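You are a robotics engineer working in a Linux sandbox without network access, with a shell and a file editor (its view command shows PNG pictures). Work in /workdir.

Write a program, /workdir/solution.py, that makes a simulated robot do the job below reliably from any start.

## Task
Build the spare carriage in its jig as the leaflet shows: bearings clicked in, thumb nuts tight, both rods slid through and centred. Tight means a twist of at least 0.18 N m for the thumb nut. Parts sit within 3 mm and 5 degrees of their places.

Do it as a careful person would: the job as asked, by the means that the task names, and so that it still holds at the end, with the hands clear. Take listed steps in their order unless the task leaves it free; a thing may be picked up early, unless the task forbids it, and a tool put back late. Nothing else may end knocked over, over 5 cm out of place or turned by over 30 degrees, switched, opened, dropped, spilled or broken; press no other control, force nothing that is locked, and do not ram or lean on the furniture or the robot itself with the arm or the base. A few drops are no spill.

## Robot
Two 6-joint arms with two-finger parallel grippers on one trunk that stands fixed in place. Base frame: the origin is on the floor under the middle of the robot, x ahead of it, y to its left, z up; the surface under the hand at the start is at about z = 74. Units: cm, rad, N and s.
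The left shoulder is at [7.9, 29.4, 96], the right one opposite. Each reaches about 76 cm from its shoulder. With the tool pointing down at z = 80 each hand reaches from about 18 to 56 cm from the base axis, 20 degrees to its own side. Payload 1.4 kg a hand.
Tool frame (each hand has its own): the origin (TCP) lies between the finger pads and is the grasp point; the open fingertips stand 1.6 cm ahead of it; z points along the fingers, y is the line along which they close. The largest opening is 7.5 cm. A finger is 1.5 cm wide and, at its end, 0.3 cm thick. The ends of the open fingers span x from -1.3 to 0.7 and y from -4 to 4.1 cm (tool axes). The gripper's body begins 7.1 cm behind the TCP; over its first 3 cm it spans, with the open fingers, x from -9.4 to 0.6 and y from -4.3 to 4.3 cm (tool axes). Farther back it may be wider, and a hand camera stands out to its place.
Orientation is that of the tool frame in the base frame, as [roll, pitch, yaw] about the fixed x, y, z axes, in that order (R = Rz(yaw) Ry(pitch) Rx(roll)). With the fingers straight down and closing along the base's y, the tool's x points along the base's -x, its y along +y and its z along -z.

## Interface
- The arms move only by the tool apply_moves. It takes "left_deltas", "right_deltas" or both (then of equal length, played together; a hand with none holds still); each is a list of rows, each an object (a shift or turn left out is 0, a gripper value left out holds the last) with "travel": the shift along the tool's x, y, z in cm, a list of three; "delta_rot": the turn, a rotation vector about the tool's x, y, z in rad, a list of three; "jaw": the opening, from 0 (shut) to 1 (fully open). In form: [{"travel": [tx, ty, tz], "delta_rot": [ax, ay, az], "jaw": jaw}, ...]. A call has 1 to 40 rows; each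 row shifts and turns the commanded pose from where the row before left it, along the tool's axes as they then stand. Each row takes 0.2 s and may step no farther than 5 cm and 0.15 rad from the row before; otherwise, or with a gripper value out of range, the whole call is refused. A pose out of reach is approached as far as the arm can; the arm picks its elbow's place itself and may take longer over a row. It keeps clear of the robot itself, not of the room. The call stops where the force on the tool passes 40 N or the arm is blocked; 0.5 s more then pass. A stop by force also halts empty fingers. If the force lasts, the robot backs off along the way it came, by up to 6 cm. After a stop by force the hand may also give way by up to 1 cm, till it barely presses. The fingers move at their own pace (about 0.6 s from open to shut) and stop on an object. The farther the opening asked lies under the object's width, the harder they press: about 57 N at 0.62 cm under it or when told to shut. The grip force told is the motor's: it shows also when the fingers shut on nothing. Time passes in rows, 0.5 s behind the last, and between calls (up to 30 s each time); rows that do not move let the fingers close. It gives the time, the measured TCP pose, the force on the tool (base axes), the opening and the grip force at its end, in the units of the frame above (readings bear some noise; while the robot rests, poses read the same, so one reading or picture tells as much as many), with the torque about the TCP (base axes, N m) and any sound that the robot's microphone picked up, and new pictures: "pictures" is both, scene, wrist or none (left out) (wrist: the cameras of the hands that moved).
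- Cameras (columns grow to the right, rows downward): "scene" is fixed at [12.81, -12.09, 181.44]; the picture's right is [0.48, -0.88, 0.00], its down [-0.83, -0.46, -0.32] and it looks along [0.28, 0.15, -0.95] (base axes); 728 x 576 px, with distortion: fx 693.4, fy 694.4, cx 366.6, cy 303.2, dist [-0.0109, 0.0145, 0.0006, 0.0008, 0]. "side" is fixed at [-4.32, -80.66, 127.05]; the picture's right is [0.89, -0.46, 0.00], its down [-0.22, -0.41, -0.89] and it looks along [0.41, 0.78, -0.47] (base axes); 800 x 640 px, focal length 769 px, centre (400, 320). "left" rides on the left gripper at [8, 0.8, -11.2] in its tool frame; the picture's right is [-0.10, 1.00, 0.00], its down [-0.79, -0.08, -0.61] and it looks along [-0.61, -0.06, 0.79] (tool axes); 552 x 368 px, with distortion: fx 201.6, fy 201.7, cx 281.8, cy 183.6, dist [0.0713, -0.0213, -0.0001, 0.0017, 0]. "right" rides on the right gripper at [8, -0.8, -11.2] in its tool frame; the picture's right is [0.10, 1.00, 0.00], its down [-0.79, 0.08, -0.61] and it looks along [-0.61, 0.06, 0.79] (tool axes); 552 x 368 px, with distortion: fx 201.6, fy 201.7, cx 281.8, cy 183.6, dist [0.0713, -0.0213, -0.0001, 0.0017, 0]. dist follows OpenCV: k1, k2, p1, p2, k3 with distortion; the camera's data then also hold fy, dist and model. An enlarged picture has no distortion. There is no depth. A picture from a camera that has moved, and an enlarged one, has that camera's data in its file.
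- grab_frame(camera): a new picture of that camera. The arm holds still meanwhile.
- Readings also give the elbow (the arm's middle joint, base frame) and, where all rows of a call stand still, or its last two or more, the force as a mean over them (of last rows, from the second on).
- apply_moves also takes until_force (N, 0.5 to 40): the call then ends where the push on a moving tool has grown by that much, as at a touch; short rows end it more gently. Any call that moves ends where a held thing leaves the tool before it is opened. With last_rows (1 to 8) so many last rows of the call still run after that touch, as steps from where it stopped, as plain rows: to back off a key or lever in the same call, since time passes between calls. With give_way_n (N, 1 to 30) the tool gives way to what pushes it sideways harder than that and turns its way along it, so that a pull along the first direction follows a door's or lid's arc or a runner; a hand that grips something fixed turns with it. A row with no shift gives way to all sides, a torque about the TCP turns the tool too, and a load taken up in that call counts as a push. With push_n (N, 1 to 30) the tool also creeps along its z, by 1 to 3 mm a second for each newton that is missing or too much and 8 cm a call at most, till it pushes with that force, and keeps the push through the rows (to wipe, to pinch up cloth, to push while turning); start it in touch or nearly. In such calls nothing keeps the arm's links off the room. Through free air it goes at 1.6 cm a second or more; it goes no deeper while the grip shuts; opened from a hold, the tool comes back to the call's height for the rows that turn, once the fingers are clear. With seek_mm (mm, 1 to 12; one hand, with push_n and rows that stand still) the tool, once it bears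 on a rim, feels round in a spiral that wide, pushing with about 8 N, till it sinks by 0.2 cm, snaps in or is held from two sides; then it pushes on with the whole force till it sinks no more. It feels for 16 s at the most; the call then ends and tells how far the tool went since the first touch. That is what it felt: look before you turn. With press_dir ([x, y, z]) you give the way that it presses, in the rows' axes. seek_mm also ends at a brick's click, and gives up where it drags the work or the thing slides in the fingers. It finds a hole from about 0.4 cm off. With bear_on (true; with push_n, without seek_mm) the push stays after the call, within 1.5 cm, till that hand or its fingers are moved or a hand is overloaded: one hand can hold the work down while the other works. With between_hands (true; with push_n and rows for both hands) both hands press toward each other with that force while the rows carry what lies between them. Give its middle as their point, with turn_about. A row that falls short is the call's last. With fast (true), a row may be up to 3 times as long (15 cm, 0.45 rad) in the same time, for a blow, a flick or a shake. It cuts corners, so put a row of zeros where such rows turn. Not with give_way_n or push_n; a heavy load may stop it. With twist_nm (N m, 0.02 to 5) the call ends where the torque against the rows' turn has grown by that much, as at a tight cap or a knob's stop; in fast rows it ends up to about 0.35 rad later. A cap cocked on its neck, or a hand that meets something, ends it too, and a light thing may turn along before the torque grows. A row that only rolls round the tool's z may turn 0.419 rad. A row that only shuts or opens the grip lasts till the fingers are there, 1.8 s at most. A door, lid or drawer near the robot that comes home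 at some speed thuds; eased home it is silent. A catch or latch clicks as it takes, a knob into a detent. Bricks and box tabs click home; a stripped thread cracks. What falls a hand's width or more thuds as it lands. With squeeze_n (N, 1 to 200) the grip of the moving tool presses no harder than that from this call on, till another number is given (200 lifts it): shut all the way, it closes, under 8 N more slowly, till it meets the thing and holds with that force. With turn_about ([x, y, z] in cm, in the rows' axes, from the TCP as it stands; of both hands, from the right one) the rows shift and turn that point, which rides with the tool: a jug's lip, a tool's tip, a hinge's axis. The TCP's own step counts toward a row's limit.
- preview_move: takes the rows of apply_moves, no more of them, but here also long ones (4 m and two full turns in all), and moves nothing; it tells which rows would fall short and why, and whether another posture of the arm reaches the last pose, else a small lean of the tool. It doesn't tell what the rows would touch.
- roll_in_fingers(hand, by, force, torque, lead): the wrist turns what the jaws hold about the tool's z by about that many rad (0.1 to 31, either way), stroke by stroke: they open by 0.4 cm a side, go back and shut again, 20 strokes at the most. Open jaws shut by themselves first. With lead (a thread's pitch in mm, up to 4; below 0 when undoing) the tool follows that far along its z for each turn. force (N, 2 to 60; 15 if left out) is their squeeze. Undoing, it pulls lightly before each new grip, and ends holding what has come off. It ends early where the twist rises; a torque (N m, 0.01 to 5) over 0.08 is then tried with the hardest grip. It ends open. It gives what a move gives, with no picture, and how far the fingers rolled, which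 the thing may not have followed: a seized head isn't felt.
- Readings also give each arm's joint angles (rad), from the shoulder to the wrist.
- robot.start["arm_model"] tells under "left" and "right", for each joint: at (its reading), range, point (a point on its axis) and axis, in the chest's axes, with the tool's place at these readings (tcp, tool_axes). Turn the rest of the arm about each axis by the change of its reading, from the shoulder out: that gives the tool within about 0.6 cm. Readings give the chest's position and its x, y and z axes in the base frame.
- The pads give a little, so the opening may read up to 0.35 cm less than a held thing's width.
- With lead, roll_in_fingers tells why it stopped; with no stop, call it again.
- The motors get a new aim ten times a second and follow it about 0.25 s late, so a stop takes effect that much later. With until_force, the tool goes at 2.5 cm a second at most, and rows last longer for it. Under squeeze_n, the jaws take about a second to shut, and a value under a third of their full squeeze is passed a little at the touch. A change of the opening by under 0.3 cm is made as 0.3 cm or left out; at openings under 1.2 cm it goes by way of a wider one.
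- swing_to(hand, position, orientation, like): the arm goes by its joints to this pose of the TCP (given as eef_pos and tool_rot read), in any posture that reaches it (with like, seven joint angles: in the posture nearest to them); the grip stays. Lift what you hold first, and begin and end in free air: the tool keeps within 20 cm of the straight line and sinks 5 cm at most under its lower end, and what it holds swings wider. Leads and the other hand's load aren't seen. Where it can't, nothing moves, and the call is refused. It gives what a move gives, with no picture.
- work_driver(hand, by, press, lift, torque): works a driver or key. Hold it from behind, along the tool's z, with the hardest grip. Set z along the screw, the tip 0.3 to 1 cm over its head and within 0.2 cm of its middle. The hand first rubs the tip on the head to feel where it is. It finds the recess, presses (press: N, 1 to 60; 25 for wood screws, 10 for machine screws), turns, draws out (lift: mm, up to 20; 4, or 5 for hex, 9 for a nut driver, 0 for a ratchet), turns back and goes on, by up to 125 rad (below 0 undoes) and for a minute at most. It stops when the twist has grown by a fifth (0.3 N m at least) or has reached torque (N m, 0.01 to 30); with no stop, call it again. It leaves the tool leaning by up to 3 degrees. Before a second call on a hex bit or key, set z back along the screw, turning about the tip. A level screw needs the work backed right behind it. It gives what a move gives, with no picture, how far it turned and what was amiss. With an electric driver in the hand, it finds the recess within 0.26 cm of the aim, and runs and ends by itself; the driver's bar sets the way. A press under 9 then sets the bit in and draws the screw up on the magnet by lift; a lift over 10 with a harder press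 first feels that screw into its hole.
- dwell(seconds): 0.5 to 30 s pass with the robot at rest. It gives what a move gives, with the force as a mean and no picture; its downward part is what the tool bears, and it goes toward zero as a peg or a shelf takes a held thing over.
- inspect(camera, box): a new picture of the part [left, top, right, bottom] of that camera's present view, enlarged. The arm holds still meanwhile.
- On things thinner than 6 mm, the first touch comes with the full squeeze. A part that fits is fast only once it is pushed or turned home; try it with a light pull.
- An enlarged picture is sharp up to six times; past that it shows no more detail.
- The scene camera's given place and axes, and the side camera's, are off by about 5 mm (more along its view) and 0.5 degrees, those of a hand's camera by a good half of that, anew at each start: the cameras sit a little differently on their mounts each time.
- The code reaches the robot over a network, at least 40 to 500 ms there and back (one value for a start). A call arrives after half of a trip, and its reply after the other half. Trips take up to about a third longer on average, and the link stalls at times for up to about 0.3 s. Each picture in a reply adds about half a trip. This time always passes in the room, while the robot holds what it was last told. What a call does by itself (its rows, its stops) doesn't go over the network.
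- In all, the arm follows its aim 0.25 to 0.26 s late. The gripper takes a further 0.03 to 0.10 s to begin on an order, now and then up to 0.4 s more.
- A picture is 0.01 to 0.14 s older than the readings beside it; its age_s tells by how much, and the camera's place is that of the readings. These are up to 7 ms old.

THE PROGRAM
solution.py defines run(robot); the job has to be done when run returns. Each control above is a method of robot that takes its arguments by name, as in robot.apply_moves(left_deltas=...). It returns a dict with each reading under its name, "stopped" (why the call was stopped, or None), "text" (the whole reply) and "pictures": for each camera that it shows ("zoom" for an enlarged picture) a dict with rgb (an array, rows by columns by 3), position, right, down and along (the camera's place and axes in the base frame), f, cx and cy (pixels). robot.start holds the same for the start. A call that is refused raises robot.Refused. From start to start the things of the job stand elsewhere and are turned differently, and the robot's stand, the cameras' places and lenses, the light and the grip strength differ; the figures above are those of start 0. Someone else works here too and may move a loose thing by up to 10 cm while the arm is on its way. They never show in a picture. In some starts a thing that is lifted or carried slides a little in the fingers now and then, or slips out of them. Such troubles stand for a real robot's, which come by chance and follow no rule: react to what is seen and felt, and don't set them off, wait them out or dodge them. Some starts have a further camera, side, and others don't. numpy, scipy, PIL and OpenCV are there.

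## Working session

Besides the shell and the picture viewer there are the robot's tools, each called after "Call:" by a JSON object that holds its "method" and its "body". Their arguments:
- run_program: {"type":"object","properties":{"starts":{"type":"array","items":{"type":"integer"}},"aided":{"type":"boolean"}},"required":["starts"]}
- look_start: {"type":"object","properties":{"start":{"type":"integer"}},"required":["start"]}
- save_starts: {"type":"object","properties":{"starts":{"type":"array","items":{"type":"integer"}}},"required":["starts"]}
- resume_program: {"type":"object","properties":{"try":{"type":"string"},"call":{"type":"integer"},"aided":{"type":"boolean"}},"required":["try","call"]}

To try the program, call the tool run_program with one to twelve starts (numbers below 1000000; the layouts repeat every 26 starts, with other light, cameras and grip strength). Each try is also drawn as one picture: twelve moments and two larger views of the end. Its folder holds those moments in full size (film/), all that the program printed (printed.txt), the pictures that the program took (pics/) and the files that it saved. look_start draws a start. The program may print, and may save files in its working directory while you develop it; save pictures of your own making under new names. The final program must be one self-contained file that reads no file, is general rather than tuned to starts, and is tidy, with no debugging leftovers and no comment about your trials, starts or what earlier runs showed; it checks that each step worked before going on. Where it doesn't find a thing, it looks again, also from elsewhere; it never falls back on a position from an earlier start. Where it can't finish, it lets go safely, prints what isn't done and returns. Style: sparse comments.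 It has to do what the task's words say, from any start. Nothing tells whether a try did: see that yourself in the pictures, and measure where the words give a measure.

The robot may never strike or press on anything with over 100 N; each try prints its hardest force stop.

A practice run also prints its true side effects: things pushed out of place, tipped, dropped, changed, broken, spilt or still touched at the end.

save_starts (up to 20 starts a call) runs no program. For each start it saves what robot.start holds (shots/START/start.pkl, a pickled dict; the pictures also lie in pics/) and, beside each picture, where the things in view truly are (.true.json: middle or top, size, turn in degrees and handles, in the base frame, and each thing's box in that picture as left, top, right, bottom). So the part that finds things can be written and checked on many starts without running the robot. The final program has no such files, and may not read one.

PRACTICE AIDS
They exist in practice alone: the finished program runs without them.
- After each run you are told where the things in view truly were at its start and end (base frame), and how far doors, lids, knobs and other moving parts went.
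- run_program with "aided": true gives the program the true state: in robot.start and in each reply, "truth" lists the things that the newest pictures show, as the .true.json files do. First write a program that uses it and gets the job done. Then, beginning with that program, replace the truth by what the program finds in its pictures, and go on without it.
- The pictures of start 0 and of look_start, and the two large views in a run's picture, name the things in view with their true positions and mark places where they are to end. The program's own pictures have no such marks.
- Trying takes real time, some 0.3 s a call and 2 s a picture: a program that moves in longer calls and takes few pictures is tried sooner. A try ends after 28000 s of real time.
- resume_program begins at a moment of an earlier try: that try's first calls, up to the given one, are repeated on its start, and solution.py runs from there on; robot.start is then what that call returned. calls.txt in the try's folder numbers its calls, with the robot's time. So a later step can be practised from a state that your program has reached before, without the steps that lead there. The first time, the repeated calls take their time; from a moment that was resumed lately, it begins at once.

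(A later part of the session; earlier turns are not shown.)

```bash
cd /workdir && cat src/d_arm.py src/c_models.py
```

```text
# ---------------------------------------------------------------- one arm

GAINS = vec(80, 80, 80, 10, 10, 10)                       # N m per rad
DRAG = vec(0.005, 0.028, 0.018, 0.023, 0.017, 0.014)      # how far friction holds a joint back
SLACK = vec(3.0, 2.2, 0.4, 0.9, 3.3, 2.1) / 1000          # play between a motor and its link
GRAIN = vec(0.6, 0.8, 1.0, 1.2, 1.5, 3.0) / 1000          # smaller steps are not made
JITTER = 0.08                                             # cm by which each command comes out differently
# What the motors' readings miss (joint offsets, sag under weight, the stand's place): mean and spread.
USUAL = np.r_[np.zeros(6), -0.008, -0.003, -0.016, 0, np.zeros(3)]
UNKNOWN = np.r_[0.03, 0.025, 0.025, 0.04, 0.04, 0.05, 0.005, 0.005, 0.006, 0.006, 2.0, 2.0, 0.7]
JOINTS = np.arange(6)
SPARE = 0.55                                              # cm of reach; a straighter elbow misreads forces


class Setback(Exception):
    """A step went wrong and has to be tried anew."""


class Stuck(Exception):
    """The job can't be carried on."""


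def twist(a, b):
    """The shift and turn that take pose a to pose b."""
    return np.r_[b.p - a.p, rotvec(b.R @ a.R.T)]


class Arm:
    """Commands joint angles through the tool's rows, ahead of the joints by their friction."""

    def __init__(self, robot, side):
        self.robot, self.side, self.sign = robot, side, 1 if side == "left" else -1
        points = robot.start["arm_model"][side]["point"]
        self.kin = Kinematics(side, vec(*points[0][:2], points[1][2]) + np.round(robot.start["chest position"], 1))
        self.q, self.play = np.delete(robot.start[side + "_joint angles"], 2), np.zeros(6)
        self.heard = ""
        self.read(robot.start)
        self.lens = robot.start["pictures"][side]
        first = Picture(self.lens)
        self.mount = self.eye = self.reading.inv() @ first.pose
        self.looks, self.tint = 1, table_tint(first, vec(-0.16, -0.2))
        self.errors, self.spread, self.trim = USUAL, np.diag(UNKNOWN ** 2), Pose()
        self.drag = np.array([DRAG, 0 * DRAG, -DRAG])
        self.jaw, self.held, self.hold, self.gripped = OPENING, None, Pose(), 0.0
        self.resume()

    def read(self, reply):
        self.reading = Pose(Rotation.from_euler("xyz", reply[self.side + "_tool_rot"]).as_matrix(),
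                            reply[self.side + "_eef_pos"])
        self.follow(self.sharpen(np.delete(reply[self.side + "_joint angles"], 2), self.reading, 0.035, 0.0018))
        self.width, self.stopped = reply[self.side + "_grip_width"], reply["stopped"]
        self.reply = reply
        self.heard += reply.get("heard") or ""

    def sharpen(self, q, pose, shift, turn):
        J, W = self.kin.jacobian(q), stiffness(shift, turn)
        return q + np.linalg.solve(J.T @ W @ J + np.eye(6) / 0.002 ** 2, J.T @ W @ twist(self.kin.forward(q), pose))

    def follow(self, q):
        self.q, self.play = q, np.clip(self.play + q - self.q, -SLACK, SLACK)

    def links(self):
        return self.q - self.play

    def resume(self):
        """Commands the arm to where it stands; the errors of the calls since then add up."""
        self.aim, here = self.q.copy(), self.kin.forward(self.q)
        with contextlib.suppress(self.robot.Refused):
            self.read(self.robot.swing_to(hand=self.side, position=here.p.tolist(),
                                          orientation=Rotation.from_matrix(here.R).as_euler("xyz").tolist()))
        self.way, self.load, self.calls = np.zeros(6, int), np.zeros(6), 0

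    def bend(self, q, errors):
        pose, points, axes = self.kin.chain(q)
        masses = np.array([points[2], points[3], pose([-4.4, 0, -12])])
        levers = [(masses[min(j - 1, 2):] - points[j]).sum(0) for j in range(1, 5)]
        weight = [a[0] * r[1] - a[1] * r[0] for a, r in zip(axes[1:5], levers)]
        return errors[:6] + np.r_[0, errors[6:10] * weight / vec(60, 40, 12, 5), 0]

    def model(self, q, errors):
        return self.kin.forward(q + self.bend(q, errors)).moved(errors[10:])

    def pose(self, q=None):
        return self.trim @ self.model(self.links() if q is None else q, self.errors)

    def solve(self, pose):
        """Link angles at which the tool has this pose, and the room left to the arm's limits."""
        bent, reach = self.kin.inverse((self.trim.inv() @ pose).moved(-self.errors[10:]))
        if reach < 0:
            return bent, reach
        q = bent - self.bend(bent, self.errors)
        straight = (UPPER + FORE) * (1 - math.cos(max(0.0, q[2] - ELBOW_SET) / 2))
        return q, min(reach, straight, 10 * float(np.min(np.minimum(q - LIMITS[:, 0], LIMITS[:, 1] - q))) - 0.3)

    def reachable(self, pose, margin=SPARE):
        """The pose, drawn toward the shoulder as far as the arm needs."""
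        for _ in range(40):
            q, spare = self.solve(pose)
            if spare > margin or q[2] > 0.7:
                break
            pose = pose.moved(min(0.5, margin - spare + 0.05) * unit((self.kin.base - pose.p) * (1, 1, 0)))
        return pose

    def holds(self):
        return self.width > self.gripped - 0.45

    def split(self, a, b):
        """The way between two sets of joint angles, in steps that a row may take."""
        shift, turn = self.kin.forward(a).gap(self.kin.forward(b))
        if shift < 4.8 and turn < 0.145 and np.abs(b - a).max() < 0.3:
            return [b]
        return self.split(a, (a + b) / 2) + self.split((a + b) / 2, b)

    def send(self, aims, **options):
        """Runs through these commanded joint angles, a row for each."""
        aims = np.clip(aims, LIMITS[:, 0] + vec(0, 0, ELBOW_SET, 0, 0, 0) + 0.005, LIMITS[:, 1] - 0.005)
        steps = [q for a, b in zip([self.aim, *aims], aims) for q in self.split(a, b)]
        for first in range(0, len(steps), 40):
            poses = [self.kin.forward(q) for q in [self.aim] + steps[first:first + 40]]
            rows = [{"travel": d.p.tolist(), "delta_rot": rotvec(d.R).tolist(), "jaw": self.jaw / OPENING}
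                    for d in (a.inv() @ b for a, b in zip(poses, poses[1:]))]
            self.read(self.robot.apply_moves(**{self.side + "_deltas": rows}, **options))
            self.aim, stopped, self.calls = steps[first + len(rows) - 1], self.stopped, self.calls + 1
            trace(self, len(rows))  #DBG
            if stopped:
                self.resume()
            if self.held and not self.holds():
                raise Setback("the " + self.held.kind.name + " slipped out")
            if stopped:
                raise Setback(stopped)

    def glide(self, goals, force=None, free=True, rest=1, push=False, **options):
        """Moves the links through these angles, ending with this force (N) on what the tool touches."""
        free = free and force is None and not self.load.any()
        if free and len(goals) > 3 and self.calls > 18:
            self.resume()
        at, fresh = self.links(), np.zeros(6, bool)
        aim = self.q + (self.drag[0] + self.drag[2]) / 2
        before, load = self.load, np.zeros(6)
        if force is not None:
            load = self.kin.jacobian(goals[-1])[:3].T @ force / 100 / GAINS
        aims, start = [], self.q
        for i, goal in enumerate(goals):
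            moves = np.abs(goal - at) > GRAIN
            self.way = np.where(moves, np.sign(goal - at), self.way).astype(int)
            at, fresh = np.where(moves, goal, at), fresh | moves
            aim = np.where(moves, goal + self.way * SLACK + self.drag[1 - self.way, JOINTS], aim)
            if push:
                load = self.kin.jacobian(goal)[:3].T @ force / 100 / GAINS
            aims.append(aim + before + (load - before) * min(1, (i + 1) / (2 if push else len(goals))))
            self.follow(np.where(moves & (np.abs(goal - goals[-1]) > 0.03), goal + self.way * SLACK, self.q))
        self.load = load
        self.send(aims + aims[-1:] * rest, **options)
        if free and fresh.any():
            self.feel(np.flatnonzero(fresh), np.abs(self.q - start) < GRAIN / 2)

    def feel(self, moved, stuck):
        """Learns, from how far the moved joints stayed behind, how much they have to be led."""
        way, usual = self.way[moved], DRAG[moved]
        surprise = (self.aim - self.q + 0.002 * self.way * stuck)[moved] - self.drag[1 - way, moved]
        if np.abs(surprise).max() > 0.06:
            note('SURPRISE', moved, np.round(surprise, 3).tolist(), self.q)  #DBG
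            return self.resume()
        jitter, change = JITTER * np.linalg.pinv(self.kin.jacobian(self.aim))[moved, :3], np.diag((0.3 * usual) ** 2)
        drag = self.drag[1 - way, moved] + change @ np.linalg.solve(1.55 * change + jitter @ jitter.T, surprise)
        bound = np.minimum(usual + 0.002, 0.025)
        self.drag[1 - way, moved] = way * usual + np.clip(drag - way * usual, -bound, bound)

    def press(self, force, rows=4):
        """Presses with this force on what the tool touches, from the posture in which it stands."""
        load = self.kin.jacobian(self.links())[:3].T @ force / 100 / GAINS
        before, aim = self.aim, self.q + load + DRAG * np.clip(load / DRAG, -1, 1)
        self.load = aim - self.q
        self.send([before + (aim - before) * min(1, (i + 1) / rows) for i in range(rows + 1)])

    def easiest(self, force):
        """A push that presses down with this force, leaning as far as it takes to spare the wrist."""
        J = self.kin.jacobian(self.links())[:3, 3:].T
        lean = np.r_[np.linalg.lstsq(J[:, :2], J[:, 2], rcond=None)[0], 0]
        pushes = [force * (unit(lean) * min(norm(lean), math.tan(skew * RAD)) - UP) for skew in range(12, 31)]
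        return next((push for push in pushes if np.abs(J @ push).max() < 105), pushes[-1])

    def sweep(self, a, b, step=3.5):
        """Joint angles from a to b, easing off toward the end."""
        shift, angle = self.kin.forward(a).gap(self.kin.forward(b))
        n = math.ceil(1.4 * max(shift / step, angle / 0.11, np.abs(b - a).max() / 0.15)) + 1
        return [a + (b - a) * s * s * (3 - 2 * s) for s in np.arange(1, n + 1) / n]

    def line(self, a, b, step=1.0):
        """Joint angles along the straight way between two poses."""
        shift, angle = a.gap(b)
        n = max(1, math.ceil(1.3 * max(shift / step, angle / (0.06 * step))))
        return [self.solve(a.toward(b, math.sin(s * math.pi / 2)))[0] for s in np.arange(1, n + 1) / n]

    def arc(self, start, angle, centre):
        """Joint angles that turn the tool from a pose about the upright through a point."""
        pace = np.r_[0.3, 0.7, np.ones(max(0, math.ceil(abs(angle) / 0.13) - 2)), 0.7, 0.3]
        return [self.solve(start.turned(angle * s * UP, centre))[0] for s in np.cumsum(pace) / pace.sum()]

    def move(self, pose, step=1.0, **options):
        self.glide(self.line(self.pose(), pose, step), **options)

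    def miss(self, pose, point):
        """What a point of the tool still lacks of its place at this pose."""
        return pose(point) - self.pose()(point)

    def settle(self, pose, point, near=0.035, tries=4):
        """Brings a point of the tool to its place, moving as few joints as will do."""
        for _ in range(tries):
            here, J = self.pose(), self.kin.jacobian(self.links())
            J[:3] += np.cross(J[3:].T, here.R @ point).T
            weight = 1 / vec(0.02, 0.02, 0.04, 0.006, 0.006, 0.006)
            error = np.r_[self.miss(pose, point), rotvec(pose.R @ here.R.T)] * weight
            if norm(error[:3]) < near / 0.02 and norm(error[3:]) < 3:
                return
            J, choices = J * weight[:, None], []
            for used in itertools.product((False, True), repeat=6):
                step = np.linalg.lstsq(J * used, error, rcond=1e-6)[0]
                step *= np.abs(step) > GRAIN
                noise = GRAIN * np.where(step * self.way < 0, 2.0, 0.6) * (step != 0)
                choices.append((norm(error - J @ step) ** 2 + norm(J * noise) ** 2, step))
            step = min(choices, key=lambda c: c[0])[1]
            if not step.any():
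                return
            self.glide([self.links() + step])

    def open(self, width):
        self.held, self.jaw = None, min(width, OPENING)
        self.send([self.aim])

    def shut(self, force):
        self.jaw = 0.0
        self.send([self.aim] * 2, squeeze_n=force)

    def camera(self):
        return self.pose() @ self.eye

    def box(self, points, zoom):
        """The part of the camera's view that holds these points."""
        lens, local = self.lens, self.camera().inv()(points)
        n = local[:, :2] / np.maximum(local[:, 2:], 1)
        r = np.minimum(np.sum(n * n, 1, keepdims=True), 2.5)
        uv = lens["f"] * n * (1 + lens["dist"][0] * r + lens["dist"][1] * r * r) + [lens["cx"], lens["cy"]]
        size = vec(*lens["rgb"].shape[1::-1])
        lo, hi = np.clip(uv.min(0), 0, size), np.clip(uv.max(0), 0, size)
        half = size / 2 * np.clip(((hi - lo) / size).max(), 1 / zoom, 1)
        middle = np.clip((lo + hi) / 2, half, size - half)
        return np.r_[middle - half, middle + half]

    def look(self, box):
        reply = self.robot.inspect(camera=self.side, box=np.round(box).astype(int).tolist())
        pic = Picture(reply["pictures"]["zoom"])
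        self.heard += reply.get("heard") or ""
        self.looks += 1
        self.mount = self.mount.toward(self.reading.inv() @ pic.pose, 1 / max(self.looks, 12))
        self.follow(self.sharpen(self.q, pic.pose @ self.mount.inv(), 0.008, 0.0004))
        pic.pose, pic.links, pic.tint = self.camera(), self.links(), self.tint
        pic.hand = finger_solids(self.width), self.eye.inv()
        keep(self, pic)  #DBG
        return pic

    def look_at(self, points, zoom=6.0):
        return self.look(self.box(points, zoom))

    def find_fingers(self):
        """Measures where the camera sits on the gripper."""
        solids, nominal = finger_solids(self.width), self.mount.inv()
        pic = self.look_at(self.pose()(np.vstack([s.corners for s in solids[:4]])))
        fit = Fit([pic], solids, slide(pic, solids, nominal, (), 25), stiffness(0.3, 0.003), prior=nominal)
        if fit.support > 0.7:
            self.eye = fit.pose.inv()
        return fit.support > 0.7

    def expect(self, place):
        """A fixed thing's pose before the camera, its change with the arm's errors, and its spread."""
        seen = lambda errors: (self.model(self.links(), errors) @ self.eye).inv() @ place
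        pose = seen(self.errors)
        H = np.array([twist(pose, seen(self.errors + d)) for d in 1e-4 * np.eye(len(UNKNOWN))]).T / 1e-4
        return pose, H, H @ self.spread @ H.T

    def learn(self, place, fit):
        """Corrects the arm's model by a fitted view of a thing whose place is known."""
        noise = np.linalg.inv(fit.information) + np.linalg.inv(stiffness(0.12, 0.003))
        before = self.errors
        for _ in range(2):
            pose, H, spread = self.expect(place)
            gain = self.spread @ H.T @ np.linalg.inv(spread + noise)
            self.errors = before + gain @ (twist(pose, fit.pose) + H @ (self.errors - before))
        self.spread = self.spread - gain @ H @ self.spread

    def anchor(self, place, seen):
        """Trims the model, for moves close by, so that a thing seen at this pose is at its place."""
        self.trim = place @ (self.camera() @ seen).inv() @ self.trim


# ---------------------------------------------------------------- the things

# Carriage axes: origin in the middle of the base plate's top, the rods along y.
DECK = TABLE + 2.3
ALONG = about(vec(0, 1, 0))
CORNERS = [(1, 1), (1, -1), (-1, 1), (-1, -1)]
CLIPS = [vec(4.2 * sx, 3.6 * sy, 1.05) for sx, sy in CORNERS]
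PINS = [vec(1.3 * sx, 1.7 * sy, 1.9) for sx, sy in CORNERS]
STUDS = [vec(0, 4.8 * sy, 3.6) for sy in (1, -1)]


def disc(radius, z, material, x=0.0, y=0.0):
    return cylinder(radius, z - 0.002, z + 0.002, ANY, material, n=16, x=x, y=y)


def jig_solids():
    label = prism(oblong(-7.36, 0, 0.01, 3.7), -1.95, -0.85, SKIP)
    stand = [prism(oblong(0, 0, 7.35, 7.9), -2.3, -0.5, WOOD), label]
    plate = [prism(oblong(0, 0, 5.6, 6.2, 0.4), -0.5, 0, DARK, GOLD)]
    for (sx, sy), (x, y, _), (px, py, top) in zip(CORNERS, CLIPS, PINS):
        stand += [prism(oblong(6.12 * sx, 1.4 * sy, 0.47, 0.59), -0.5, -0.07, DARK),
                  prism(oblong(2.4 * sx, 6.71 * sy, 0.99, 0.46), -0.5, -0.07, DARK)]
        plate += [prism(oblong(x, y, 1.1, 1.55), 0, 0.3, DARK),
                  cylinder(0.45, 0, 0.3, STEEL, n=12, x=px, y=py),
                  cylinder(0.25, 0.3, top - 0.18, STEEL, n=12, x=px, y=py),
                  cylinder(0.25, top - 0.18, top, STEEL, n=12, x=px, y=py, top=0.16)]
        for s in (1, -1):
            plate += [prism(oblong(x + 0.96 * s, y, 0.13, 0.5), 0.3, 1.23, DARK),
                      prism(oblong(x, y + 1.4 * s, 0.6, 0.14), 0.3, 0.55, DARK)]
    for x, y, top in STUDS:
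        plate += [cylinder(0.3, 0, top - 0.14, STEEL, n=12, y=y),
                  cylinder(0.3, top - 0.14, top, STEEL, n=12, y=y, top=0.21)]
    return stand, plate


STAND, PLATE = jig_solids()
JIG = STAND + PLATE


class Kind:
    """A shape; a round part has its axis along z."""

    def __init__(self, name, solids, radius=0.0, half=0.0, zoom=6.0):
        self.name, self.solids, self.radius, self.half, self.zoom = name, solids, radius, half, zoom
        points = []
        for s in solids:
            step = max(0.22, np.ptp(s.corners, axis=0).max() / 45)
            points += [np.linspace(a, b, 2 + int(norm(b - a) / step)) for a, b in s.corners[s.edges[:, :2]]]
        points = np.vstack(points)
        self.points = points[np.unique(np.round(points / 0.17), axis=0, return_index=True)[1]]
        self.slabs = [s for s in solids if np.sort(np.ptp(s.corners, axis=0))[1] > 2]

    def extent(self, axis):
        """How far the part reaches below its middle."""
        return self.half * abs(axis[2]) + self.radius * math.hypot(axis[0], axis[1])


class Thing:
    def __init__(self, kind, pose, merit=0.0):
        self.kind, self.pose, self.merit = kind, pose, merit
        self.mounted = False


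def blocks(name, material, *boxes):
    return Kind(name, [prism(oblong(*box[:4]), *box[4:], material) for box in boxes])


BEARING = Kind("bearing", [cylinder(0.75, -1.19, 1.19, STEEL), disc(0.57, 1.2, DARK), disc(0.57, -1.2, DARK)], 0.75, 1.2)
IDLER = Kind("idler", [cylinder(0.9, 0.55, 0.7, BLUE, creased=True), cylinder(0.62, -0.55, 0.55, BLUE),
                       cylinder(0.9, -0.7, -0.55, BLUE, creased=True)], 0.9, 0.7)
SPACER = Kind("spacer", [cylinder(0.7, -0.98, 0.98, WHITE, creased=True)], 0.7, 1.0)
NUT = Kind("nut", [cylinder(1.272, -0.21, 0.61, BRASS), cylinder(0.67, -0.65, -0.21, BRASS),
                   disc(0.327, 0.65, ANY), disc(0.327, -0.65, ANY)], 1.3, 0.65, zoom=3.3)
ROD = Kind("rod", [cylinder(0.4, -9.9, 9.9, STEEL, n=16)]
           + [cylinder(0.4, 9.9 * s, 10 * s, STEEL, WHITE, n=16, top=0.31) for s in (1, -1)], 0.4, 10.0)
COVER = Kind("cover", [prism(oblong(0, 0, 2.5, 6.2, 0.5), -0.25, 0.25, DARK, GOLD)]
             + [disc(0.33, 0.25, DARK, y=y) for y in (4.8, -4.8)])
SMALL = BEARING, IDLER, SPACER, NUT
COUNTS = {BEARING: 4, IDLER: 4, SPACER: 2, COVER: 1, NUT: 2, ROD: 2}
CARRIAGE, HOLDER = Kind("carriage", PLATE), Kind("jig", STAND)
BOARD = Kind("parts board", [prism(oblong(0, 0, 7, 10), 0, 0.8, WOOD)] + [
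    solid for y in (-7.2, -2.4, 2.4, 7.2) for peg, ridge in ((4.7, -3.5), (0.1, -5.3))
    for solid in (cylinder(0.2, 0.8, 1.4, STEEL, n=8, x=peg, y=y), prism(oblong(ridge, y, 0.15, 0.6), 0.8, 1.15, WOOD))])
ROD_REST = blocks("rod rest", WOOD, (0, 0, 4, 6, 0, 0.6), *[(0, y, 3.3, 0.6, 0.6, 1.6) for y in (5, -5)],
                  *[(x, y, 0.15, 0.6, 1.6, 2) for y in (5, -5) for x in (-2.8, -1.6, 1.6, 2.8)])
COVER_REST = blocks("cover rest", WOOD, (0, 0, 2.2, 4.5, 0, 0.5), *[(0, y, 2.9, 0.55, 0, 1.4) for y in (3.7, -3.7)])
RESTS = {COVER: 1.65, ROD: 2.0}      # heights at which these lie on their rests
PLATFORM = blocks("robot's platform", DARK, (0, 0, 16.3, 43.7, 0, 10.8))
LEAFLET = Kind("leaflet", [Solid(*[[(0, y, 0), (17, y, 25.5), (19, y, 0)] for y in (-21.3, 21.3)], WHITE)])

# Gripper in tool axes. A finger's sections: z, x of its back, y of its inner and its outer face.
OPENING, FRONT, TIP = 7.5, 0.6, vec(0, 0, 1.2)
SECTIONS = [(1.49, -0.65, -0.02, 0.24), (-1.14, -2.81, 0.03, 0.71), (-4.5, -6.44, 0.45, 2.11)]


def finger_solids(width):
    solids = []
    for s in (1, -1):
        rings = [np.array([(x, s * (width / 2 + y), z) for x, y in
                           ((FRONT, inner), (FRONT, outer), (back, outer), (back, inner))])
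                 for z, back, inner, outer in SECTIONS]
        solids += [Solid(a, b, DARK) for a, b in zip(rings, rings[1:])]
    return solids + [prism(oblong(-4.4, 0, 5.1, max(4.3, width / 2 + 2.8)), -8.7, -4.5, SKIP)]
```

```bash
cd /workdir && cat src/f_plan.py src/b_vision.py
```

```text
# ---------------------------------------------------------------- planning

TILTS = np.r_[-30:45:5, 44, 47, 50, 52] * RAD
CLEAR = 0.1


class Hull:
    """Several convex solids, each grown by a margin."""

    def __init__(self, solids, margins):
        self.normals = np.vstack([s.normals for s in solids]).T
        self.offsets = np.concatenate([s.offsets + m for s, m in zip(solids, margins)])
        self.starts = np.cumsum([0] + [len(s.offsets) for s in solids[:-1]])

    def distance(self, points):
        return np.maximum.reduceat(points @ self.normals - self.offsets, self.starts, 1).min(1)


class Hand:
    """The gripper with its wrist and camera, for keeping clear of things."""

    def __init__(self, sign, width):
        across = lambda side, y0, y1: Solid(*[[(x, y, z) for x, z in side] for y in (y0, y1)], DARK)
        solids = finger_solids(width)[:4] + [
            across([(0.6, -4.5), (-6.5, -4.5), (-9.5, -5), (-9.5, -6), (0.6, -6)], -width / 2 - 2.4, width / 2 + 2.4),
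            prism(oblong(-4.45, 0, 5.05, max(4.3, width / 2 + 2.8)), -8.7, -6, DARK),
            cylinder(2.9, -19, -8.7, DARK, n=8, x=-4.4),
            prism(oblong(-7.5, 0, 6, 3.3), -20, -14, DARK),
            prism(oblong(3, 0.4 * sign, 5, 0.9), -12.9, -11.7, DARK),
            across([(8.9, -11), (10.2, -12.3), (8.6, -13.9), (7, -12.3)], 0.8 * sign - 1.2, 0.8 * sign + 1.2)]
        margins = [0, 0.1, 0, 0.1, 0.3, 0.4, 0.8, 1.0, 0.4, 0.35]
        self.hull = Hull(solids, margins)
        self.corners = np.vstack([s.corners for s in solids])
        self.margins = np.repeat(margins, [len(s.corners) for s in solids])


hand_of = functools.lru_cache(None)(Hand)


class Room:
    """What the hand has to keep clear of."""

    def __init__(self, things):
        self.points = np.vstack([t.pose(t.kind.points) for t in things])
        slabs = [s.placed(t.pose) for t in things for s in t.kind.slabs]
        self.slabs = Hull(slabs, [0.0] * len(slabs))
        self.tree = spatial.cKDTree(self.points)

    def distance(self, points):
        return min(self.gap(points).min(), self.tree.query(points)[0].min())

    def gap(self, points):
        return np.minimum(points[:, 2] - TABLE, self.slabs.distance(points))

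    def clearance(self, arm, tool, width):
        hand = hand_of(arm.sign, round(width, 1))
        least = np.min(self.gap(tool(hand.corners)) - hand.margins)
        if least > 0:
            local = (self.points - tool.p) @ tool.R
            near = (np.abs(local[:, 1]) < 8) & (np.abs(local[:, 0] + 1.5) < 14) & (np.abs(local[:, 2] + 9) < 13)
            least = min(least, hand.hull.distance(local[near]).min(initial=9))
        return least

    def ease(self, arm, tool, widths, clear=CLEAR, lift=4.0, margin=SPARE):
        """How well the arm can take up this pose from above; None if it can't."""
        q, spare = arm.solve(tool)
        if spare < margin or arm.solve(tool.moved(lift * UP))[1] < margin - 0.07:
            return None
        least = 9
        for pose, width in [(tool, w) for w in widths] + [(tool.moved(1.2 * UP), widths[0])]:
            least = min(least, self.clearance(arm, pose, width))
            if least < clear:
                return None
        return (min(least, 0.6) / 0.6 + 0.8 * math.sqrt(min(spare, 2.5) / 2.5) - 0.4 * ramp(q[2], 1.1, 0.65)
                - 0.3 * math.acos(min(1, -tool.R[2, 2])) - 0.1 * abs(q[5]))


class Grip:
    """A way to take a thing: the tool's pose, the thing's pose in the tool, and its width."""

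    def __init__(self, tool, hold, width, cost=0.0):
        self.tool, self.hold, self.width, self.cost = tool, hold, width, cost
        self.key = tuple(np.round(np.r_[hold.R[:, 2] * 12, hold.p * 4]).astype(int))


def pinch(R, centre, depth):
    """The tool's pose with its fingers' lowest corner this far below a point between them."""
    anchor = vec(0.5 * np.clip(-R[2, 0] / 0.64, -1, 1), 0, 1.49)
    lowest = min(R[2] @ vec(x, 0, 1.49) for x in (FRONT, -0.65))
    return Pose(R, vec(*(centre - R @ anchor)[:2], centre[2] - depth - lowest))


def small_grips(part):
    kind, centre, axis = part.kind, part.pose.p, part.pose.R[:, 2]
    upright = abs(axis[2]) > 0.995
    if upright:
        axis = np.sign(axis[2]) * UP
    if kind is not NUT and axis[2] < 0:
        axis = -axis
    below = min(kind.extent(axis), 1.0) - 0.3
    for yaw in (0 if upright else math.atan2(axis[1], axis[0])) + np.arange(36) * 10 * RAD:
        for tilt in TILTS:
            R = tool_axes(yaw, tilt)
            local = R.T @ axis
            skew = math.asin(min(1, abs(local[1])))
            if skew < (12 if abs(axis[2]) > 0.5 else 31) * RAD:
                tool, width, local = pinch(R, centre, below), 2 * kind.radius, unit(local * (1, 0, 1))
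            elif skew > 78 * RAD and kind is BEARING:
                tool, width, local, skew = pinch(R, centre, 0.25), 2 * kind.half, vec(0, 1, 0), math.pi / 2 - skew
            else:
                continue
            if kind is not NUT and local[2] > 0:
                local = -local
            grip = Grip(tool, Pose(about(local), tool.inv()(centre)), width, 1.5 * skew)
            grip.span = width * math.cos(skew) + 2 * (kind.half + kind.radius - width / 2) * math.sin(skew)
            yield grip


def cover_grips(cover):
    for yaw, tilt, roll in itertools.product((90, -90), range(0, 55, 5), (0, 6, -6, 11, -11)):
        R = cover.pose.R @ rot(roll * RAD * vec(0, 1, 0)) @ tool_axes(yaw * RAD, tilt * RAD)
        for y in (0, -1.8, 1.8, -5.2, 5.2):
            depth = min(0.65 + 2.5 * abs(roll) * RAD, cover.pose.p[2] - TABLE - 0.12 - 2.9 * abs(roll) * RAD)
            tool = pinch(R, cover.pose([0, y, 0]), depth)
            grip = Grip(tool, tool.inv() @ cover.pose, 5.0, 0.05 * abs(y) + 0.04 * abs(roll))
            grip.span, grip.key = 5.0, (yaw, tilt, roll, y)
            yield grip


def rod_grips(rod, tilts=(25, 30, 35), lengths=(12.0, 13.5)):
    """Grips that point along the rod, with so much of it standing out ahead."""
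    for sign, tilt, lean, ahead in itertools.product((1, -1), tilts, range(-48, 49, 8), lengths):
        axis = sign * rod.pose.R[:, 2]
        R = rot(lean * RAD * axis) @ tool_axes(math.atan2(axis[1], axis[0]), tilt * RAD)
        depth = min(0.9, rod.pose.p[2] - TABLE - 0.12)
        tool = pinch(R, rod.pose.p + (10 - ahead) * axis, depth)
        tool = tool.moved(R[:, 1] * tool.inv()(rod.pose.p)[1])
        cost = 0.03 * (35 - tilt) + 0.004 * abs(lean) + 0.1 * (ahead - 12)
        grip = Grip(tool, Pose(about(R.T @ axis), tool.inv()(rod.pose.p)), 0.8, cost)
        grip.span, grip.key = 0.8, (tilt, ahead)
        yield grip


def nut_grip(centre, heading, tilt):
    return pinch(tool_axes(heading, tilt), centre, 0.2)


def grips(thing):
    return {COVER: cover_grips, ROD: rod_grips}.get(thing.kind, small_grips)(thing)


def seatings(kind, place):
    """The poses in which a thing fills its place."""
    if kind is COVER:
        return [place, place @ Pose(rot(math.pi * UP))]
    flips = (0,) if kind is NUT else (0, math.pi)
    return [place @ Pose(rot([flip, 0, 0]) @ rot(spin * UP)) for flip in flips for spin in np.arange(0, 360, 6) * RAD]


def best(choices):
    """Of (merit, ...) tuples, the best one that has a merit."""
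    return max((c for c in choices if c[0] is not None), key=lambda c: c[0], default=None)


# ---------------------------------------------------------------- pictures and model fitting

ANY, DARK, GOLD, WOOD, STEEL, BLUE, WHITE, BRASS, SKIP = range(9)
TINT = {DARK: (40, 38, 40), GOLD: (200, 160, 80), WOOD: (200, 150, 95), BLUE: (25, 55, 130),
        WHITE: (200, 195, 180), BRASS: (170, 120, 30), ANY: (130, 150, 115)}


def contrast_table():
    """For two materials, the colour change expected across their border (zero: any change)."""
    table = np.zeros((9, 9, 3), np.float32)
    for a in TINT:
        for b in TINT:
            if a != b and (DARK in (a, b) or not {a, b} & {BRASS, WHITE}):
                table[a, b] = unit(vec(*TINT[b]) - vec(*TINT[a]))
    return table


CONTRAST = contrast_table()


class Picture:
    """An undistorted picture; pose is the camera's (x right, y down, z along the view)."""

    def __init__(self, data):
        self.f, self.c = float(data["f"]), vec(data["cx"], data["cy"])
        rgb = data["rgb"]
        self.h, self.w = rgb.shape[:2]
        if "dist" in data:
            K = np.array([[self.f, 0, self.c[0]], [0, data["fy"], self.c[1]], [0, 0, 1]])
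            rgb = cv2.undistort(rgb, K, np.asarray(data["dist"], float), None,
                                np.array([[self.f, 0, self.c[0]], [0, self.f, self.c[1]], [0, 0, 1]]))
        self.rgb = rgb.astype(np.float32)
        u, _, v = np.linalg.svd(np.array([data["right"], data["down"], data["along"]], float).T)
        self.pose = Pose(u @ v, data["position"])
        self.blurred = {}

    def smooth(self, sigma):
        if sigma not in self.blurred:
            self.blurred[sigma] = cv2.GaussianBlur(self.rgb, (0, 0), sigma)
        return self.blurred[sigma]

    def pixel(self, local):
        return self.f * local[..., :2] / np.maximum(local[..., 2:], 0.5) + self.c

    def project(self, points):
        return self.pixel(self.pose.inv()(points))

    def rays(self, uv):
        n = (np.asarray(uv, float) - self.c) / self.f
        return np.concatenate([n, np.ones_like(n[..., :1])], -1)

    def on_level(self, uv, z):
        d = self.rays(uv) @ self.pose.R.T
        return self.pose.p + d * ((z - self.pose.p[2]) / np.minimum(d[..., 2:], -1e-3))

    def inside(self, uv, margin=0):
        return np.all((uv >= margin) & (uv <= vec(self.w, self.h) - 1 - margin), -1)


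def sample(image, uv):
    uv = np.asarray(uv, np.float32)
    flat = uv.reshape(len(uv), -1, 2)
    out = cv2.remap(image, flat[..., 0], flat[..., 1], cv2.INTER_LINEAR, borderMode=cv2.BORDER_REPLICATE)
    return out.reshape(uv.shape[:-1] + image.shape[2:])


class Solid:
    """A convex solid between two rings of corners."""

    def __init__(self, low, high, side, cap=None, creased=False):
        n = len(low)
        self.corners = np.vstack([low, high]).astype(float)
        self.creased = creased
        c, i = self.corners, np.arange(n)
        j = (i + 1) % n
        cap_normal = lambda r: np.cross(r - r.mean(0), np.roll(r, -1, 0) - r.mean(0)).sum(0)
        normals = np.vstack([np.cross(c[j + n] - c[i], c[i + n] - c[j]), cap_normal(c[:n]), cap_normal(c[n:])])
        normals /= np.linalg.norm(normals, axis=1)[:, None]
        middles = np.vstack([(c[i] + c[j] + c[i + n] + c[j + n]) / 4, c[:n].mean(0), c[n:].mean(0)])
        normals *= np.sign(np.sum(normals * (middles - c.mean(0)), 1))[:, None]
        self.normals, self.offsets = normals, np.sum(normals * middles, 1)
        self.material = np.array([side] * n + [side if cap is None else cap] * 2)
        self.edges = np.vstack([np.c_[i, j, i, i * 0 + n], np.c_[i + n, j + n, i, i * 0 + n + 1],
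                                np.c_[j, j + n, i, j]])

    def placed(self, pose):
        other = copy.copy(self)
        other.corners, other.normals = pose(self.corners), self.normals @ pose.R.T
        other.offsets = self.offsets + other.normals @ pose.p
        return other

    def hit(self, eye, rays):
        slope = rays @ self.normals.T
        t = (self.offsets - self.normals @ eye) / np.where(np.abs(slope) < 1e-9, 1e-9, slope)
        enter = np.where(slope < 0, t, -np.inf)
        face = enter.argmax(1)
        near = enter[np.arange(len(rays)), face]
        far = np.where(slope >= 0, t, np.inf).min(1)
        return np.where((near < far) & (near > 0), near, np.inf), self.material[face]


def prism(outline, z0, z1, side, cap=None, **kw):
    outline = np.asarray(outline, float)
    return Solid(np.c_[outline, np.full(len(outline), z0)], np.c_[outline, np.full(len(outline), z1)], side, cap, **kw)


def oblong(x, y, hx, hy, radius=0.0):
    signs = ((1, 1), (-1, 1), (-1, -1), (1, -1))
    steps = np.linspace(0, math.pi / 2, 4) if radius else [0]
    return np.array([(x + sx * (hx - radius) + radius * math.cos(a + k * math.pi / 2),
                      y + sy * (hy - radius) + radius * math.sin(a + k * math.pi / 2))
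                     for k, (sx, sy) in enumerate(signs) for a in steps])


def ring(radius, z, n=32, x=0.0, y=0.0):
    a = np.arange(n) * 2 * math.pi / n
    r = radius * 2 / (1 + math.cos(math.pi / n))
    return np.c_[x + r * np.cos(a), y + r * np.sin(a), np.full(n, z)]


def cylinder(radius, z0, z1, side, cap=None, n=32, x=0.0, y=0.0, top=None, **kw):
    return Solid(ring(radius, z0, n, x, y), ring(top or radius, z1, n, x, y), side, cap, **kw)


def cast(pic, scene, uv):
    """Depth and material seen at these pixels; scene lists (solids, pose in the camera's axes)."""
    depth, material = np.full(len(uv), np.inf), np.full(len(uv), ANY)
    rays = pic.rays(uv)
    for solids, pose in scene:
        eye = pose.inv().p
        for s in solids:
            local = pose(s.corners)
            if local[:, 2].max() < 0.5:
                continue
            px = pic.pixel(local)
            lo, hi = px.min(0), px.max(0)
            near = np.flatnonzero((uv[:, 0] >= lo[0]) & (uv[:, 0] <= hi[0]) & (uv[:, 1] >= lo[1]) & (uv[:, 1] <= hi[1]))
            if len(near):
                t, m = s.hit(eye, rays[near] @ pose.R)
                nearer = t < depth[near]
                depth[near[nearer]], material[near[nearer]] = t[nearer], m[nearer]
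    return depth, material


class Outline:
    """Points on the borders of a body that a picture should show."""

    def __init__(self, pic, solids, pose, others=(), spacing=4.0, clear=2.5, margin=3):
        eye = pose.inv().p
        a, b, inward, crease = [], [], [], []
        for s in solids:
            front = s.normals @ eye > s.offsets
            v0, v1, f0, f1 = s.edges.T
            rim = front[f0] != front[f1]
            fold = front[f0] & front[f1] & (f1 >= len(s.normals) - 2)
            fold &= (s.material[f0] != s.material[f1]) | s.creased
            keep = (rim | fold) & (s.material[0] != SKIP)
            a.append(s.corners[v0[keep]])
            b.append(s.corners[v1[keep]])
            inward.append(np.tile(s.corners.mean(0), (keep.sum(), 1)))
            crease.append(np.full(keep.sum(), s.creased))
        a, b, inward, crease = map(np.concatenate, (a, b, inward, crease))
        pa, pb = pic.pixel(pose(a)), pic.pixel(pose(b))
        length = np.minimum(np.linalg.norm(pb - pa, axis=1), 2000)
        start = np.r_[0, np.cumsum(length)]
        s = np.arange(spacing / 2, start[-1], spacing)
        e = np.searchsorted(start, s, "right") - 1
        points = a[e] + (b - a)[e] * ((s - start[e]) / length[e])[:, None]
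        local = pose(points)
        uv = pic.pixel(local)
        ok = pic.inside(uv, margin) & (local[:, 2] > 2)
        e, points, local, uv = e[ok], points[ok], local[ok], uv[ok]
        t = pic.pixel(local + 1e-3 * (b - a)[e] @ pose.R.T) - uv
        n = np.c_[t[:, 1], -t[:, 0]] / np.maximum(np.linalg.norm(t, axis=1), 1e-12)[:, None]
        n *= np.where(np.sum(n * (pic.pixel(pose(inward[e])) - uv), 1) > 0, -1, 1)[:, None]
        offsets = vec(-clear, -0.3, 0.3, clear)
        depth, m = cast(pic, [(solids, pose), *others], (uv + offsets[:, None, None] * n).reshape(-1, 2))
        depth, m = depth.reshape(4, -1), m.reshape(4, -1)
        slack = 0.2 + 4 * local[:, 2] / pic.f
        ok = (np.minimum(depth[1], depth[2]) > local[:, 2] - slack) & (np.minimum(depth[1], depth[2]) < local[:, 2] + 1)
        ok &= (m[1] != m[2]) | crease[e]
        ok &= (m[0] == m[1]) & (m[2] == m[3]) & (m[1] != SKIP) & (m[2] != SKIP)
        ok &= ~(np.isin(m[1], (GOLD, WOOD)) & np.isin(m[2], (GOLD, WOOD)))
        self.pic, self.points, self.normals = pic, points[ok], n[ok]
        self.inner, self.outer = m[1][ok], m[2][ok]

    def keep(self, mask):
        self.points, self.normals, self.inner, self.outer = (
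            x[mask] for x in (self.points, self.normals, self.inner, self.outer))
        return self

    def response(self, uv, steps, sigma):
        """Strength of the expected kind of edge at steps along the normals."""
        image, n = self.pic.smooth(sigma), self.normals[:, None]
        at = uv[:, None] + steps[None, :, None] * n
        slope = (sample(image, at + sigma * n) - sample(image, at - sigma * n))
        expected = CONTRAST[self.inner, self.outer]
        size = np.linalg.norm(slope, axis=2)
        along = np.einsum("nsc,nc->ns", slope, expected)
        return np.where(expected.any(1)[:, None], np.maximum(along, 0), size) * self.pic.inside(at, 1)

    def search(self, pose, reach):
        """The nearest strong edge along each normal, and how far it is to be trusted."""
        uv = self.pic.pixel(pose(self.points))
        step = max(0.5, reach / 12)
        steps = np.arange(-reach - step, reach + 1.5 * step, step)
        r = self.response(uv, steps, 1.0 if reach < 8 else 1.8)
        peak = (r[:, 1:-1] >= r[:, :-2]) & (r[:, 1:-1] > r[:, 2:])
        merit = np.sqrt(r[:, 1:-1]) * peak * np.exp(-0.5 * (steps[1:-1] / reach) ** 2)
        k, i = merit.argmax(1) + 1, np.arange(len(uv))
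        left, mid, right = r[i, k - 1], r[i, k], r[i, k + 1]
        shift = steps[k] + step * np.clip(0.5 * (right - left) / np.maximum(2 * mid - left - right, 1e-6), -1, 1)
        trust = np.clip((mid - 4) / 20, 0, 1) * (merit.max(1) > 0)
        return uv + shift[:, None] * self.normals, trust


def stiffness(shift, turn, axes=np.eye(3)):
    """Information matrix of a pose from its spreads (cm, rad) along the columns of axes."""
    W = np.zeros((6, 6))
    W[:3, :3] = axes @ np.diag(np.ones(3) / np.square(shift)) @ axes.T
    W[3:, 3:] = axes @ np.diag(np.ones(3) / np.square(turn)) @ axes.T
    return W


class Fit:
    """Fits a body's pose (camera axes) to the edges in pictures taken from one place."""

    def __init__(self, pics, solids, pose, firmness, others=(), reaches=(10, 5, 2.5), prior=None,
                 choose=None, spacing=4.0):
        prior = prior or pose
        self.pose, self.support, self.count, self.information = pose, 0.0, 0, firmness
        for reach in reaches:
            self.outlines = [Outline(p, solids, self.pose, others, spacing) for p in pics]
            self.outlines = [o for o in (o.keep(choose(o)) if choose else o for o in self.outlines) if len(o.points)]
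            if not self.outlines:
                self.support, self.count = 0.0, 0
                return
            for _ in range(2):
                self.settle([o.search(self.pose, reach) for o in self.outlines], reach, prior, firmness)

    def settle(self, found, reach, prior, firmness):
        trust = np.concatenate([t for _, t in found])
        self.count = len(trust)
        for scale in np.geomspace(reach, max(1.0, reach / 2.5), 4):
            rows, misses = [], []
            for o, (target, _) in zip(self.outlines, found):
                X = self.pose(o.points)
                g = o.pic.f / X[:, 2:] * np.c_[o.normals, -np.sum(o.normals * X[:, :2], 1) / X[:, 2]]
                rows.append(np.c_[g, np.cross(X - self.pose.p, g)])
                misses.append(np.sum((target - o.pic.pixel(X)) * o.normals, 1))
            J, self.miss = np.vstack(rows), np.concatenate(misses)
            self.weight = trust / (1 + (self.miss / scale) ** 2) ** 2
            w = self.weight / (0.25 * scale ** 2 * (1 + self.count / 40))
            self.information = J.T @ (J * w[:, None]) + firmness
            pull = np.r_[prior.p - self.pose.p, rotvec(prior.R @ self.pose.R.T)]
            d = np.linalg.solve(self.information, J.T @ (w * self.miss) + firmness @ pull)
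            self.pose = Pose(rot(d[3:]) @ self.pose.R, self.pose.p + d[:3])
        self.good = (np.abs(self.miss) < 1.3) & (trust > 0.2)
        self.support = float(self.good.mean())


def slide(pic, solids, pose, others, span, choose=None, turns=(0.0,)):
    """Coarse search: turns the camera, by up to span pixels, till the body's outline lies on edges."""
    k = max(1, int(round(span / 24)))
    image = cv2.resize(pic.smooth(0.8 * k), None, fx=1 / k, fy=1 / k, interpolation=cv2.INTER_AREA)
    gx, gy = (cv2.Sobel(image, cv2.CV_32F, dx, 1 - dx, scale=0.25) for dx in (1, 0))
    m = int(span / k) + 1
    pad = lambda g: np.pad(g, ((3 * m, 3 * m), (3 * m, 3 * m), (0, 0)))
    gx, gy = pad(gx), pad(gy)
    o = Outline(pic, solids, pose, others, 5.0, clear=1.0, margin=-span)
    o.keep(choose(o) if choose else np.ones(len(o.points), bool))
    if len(o.points) < 8:
        return pose
    o.keep(np.linspace(0, len(o.points) - 1, min(len(o.points), 220)).astype(int))
    expected = CONTRAST[o.inner, o.outer].astype(float)
    best, middle = (-1.0, pose), unit(pose(o.points).mean(0))
    d = np.arange(-m, m + 1)
    nearness = np.exp(-0.25 * (d[:, None] ** 2 + d ** 2) / m ** 2)
    for turn in turns:
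        turned = pose.turned(turn * middle, np.zeros(3))
        at = np.round((pic.pixel(turned(o.points)) + 0.5) / k - 0.5).astype(int) + 3 * m
        at = np.clip(at, m, np.array(gx.shape[1::-1]) - m - 1)
        total = np.zeros((2 * m + 1, 2 * m + 1))
        for (u, v), n, e in zip(at, o.normals, expected):
            window = np.s_[v - m:v + m + 1, u - m:u + m + 1]
            g = n[0] * gx[window] + n[1] * gy[window]
            total += np.minimum(np.maximum(g @ e, 0) if e.any() else np.linalg.norm(g, axis=2), 40)
        total = cv2.GaussianBlur(total, (0, 0), 0.8) * nearness
        v, u = np.unravel_index(total.argmax(), total.shape)
        if total[v, u] > best[0]:
            aim = unit(pic.rays(pic.pixel(middle * 10) + k * vec(u - m, v - m)))
            best = total[v, u], turned.turned(np.cross(middle, aim), np.zeros(3))
    return best[1]
```

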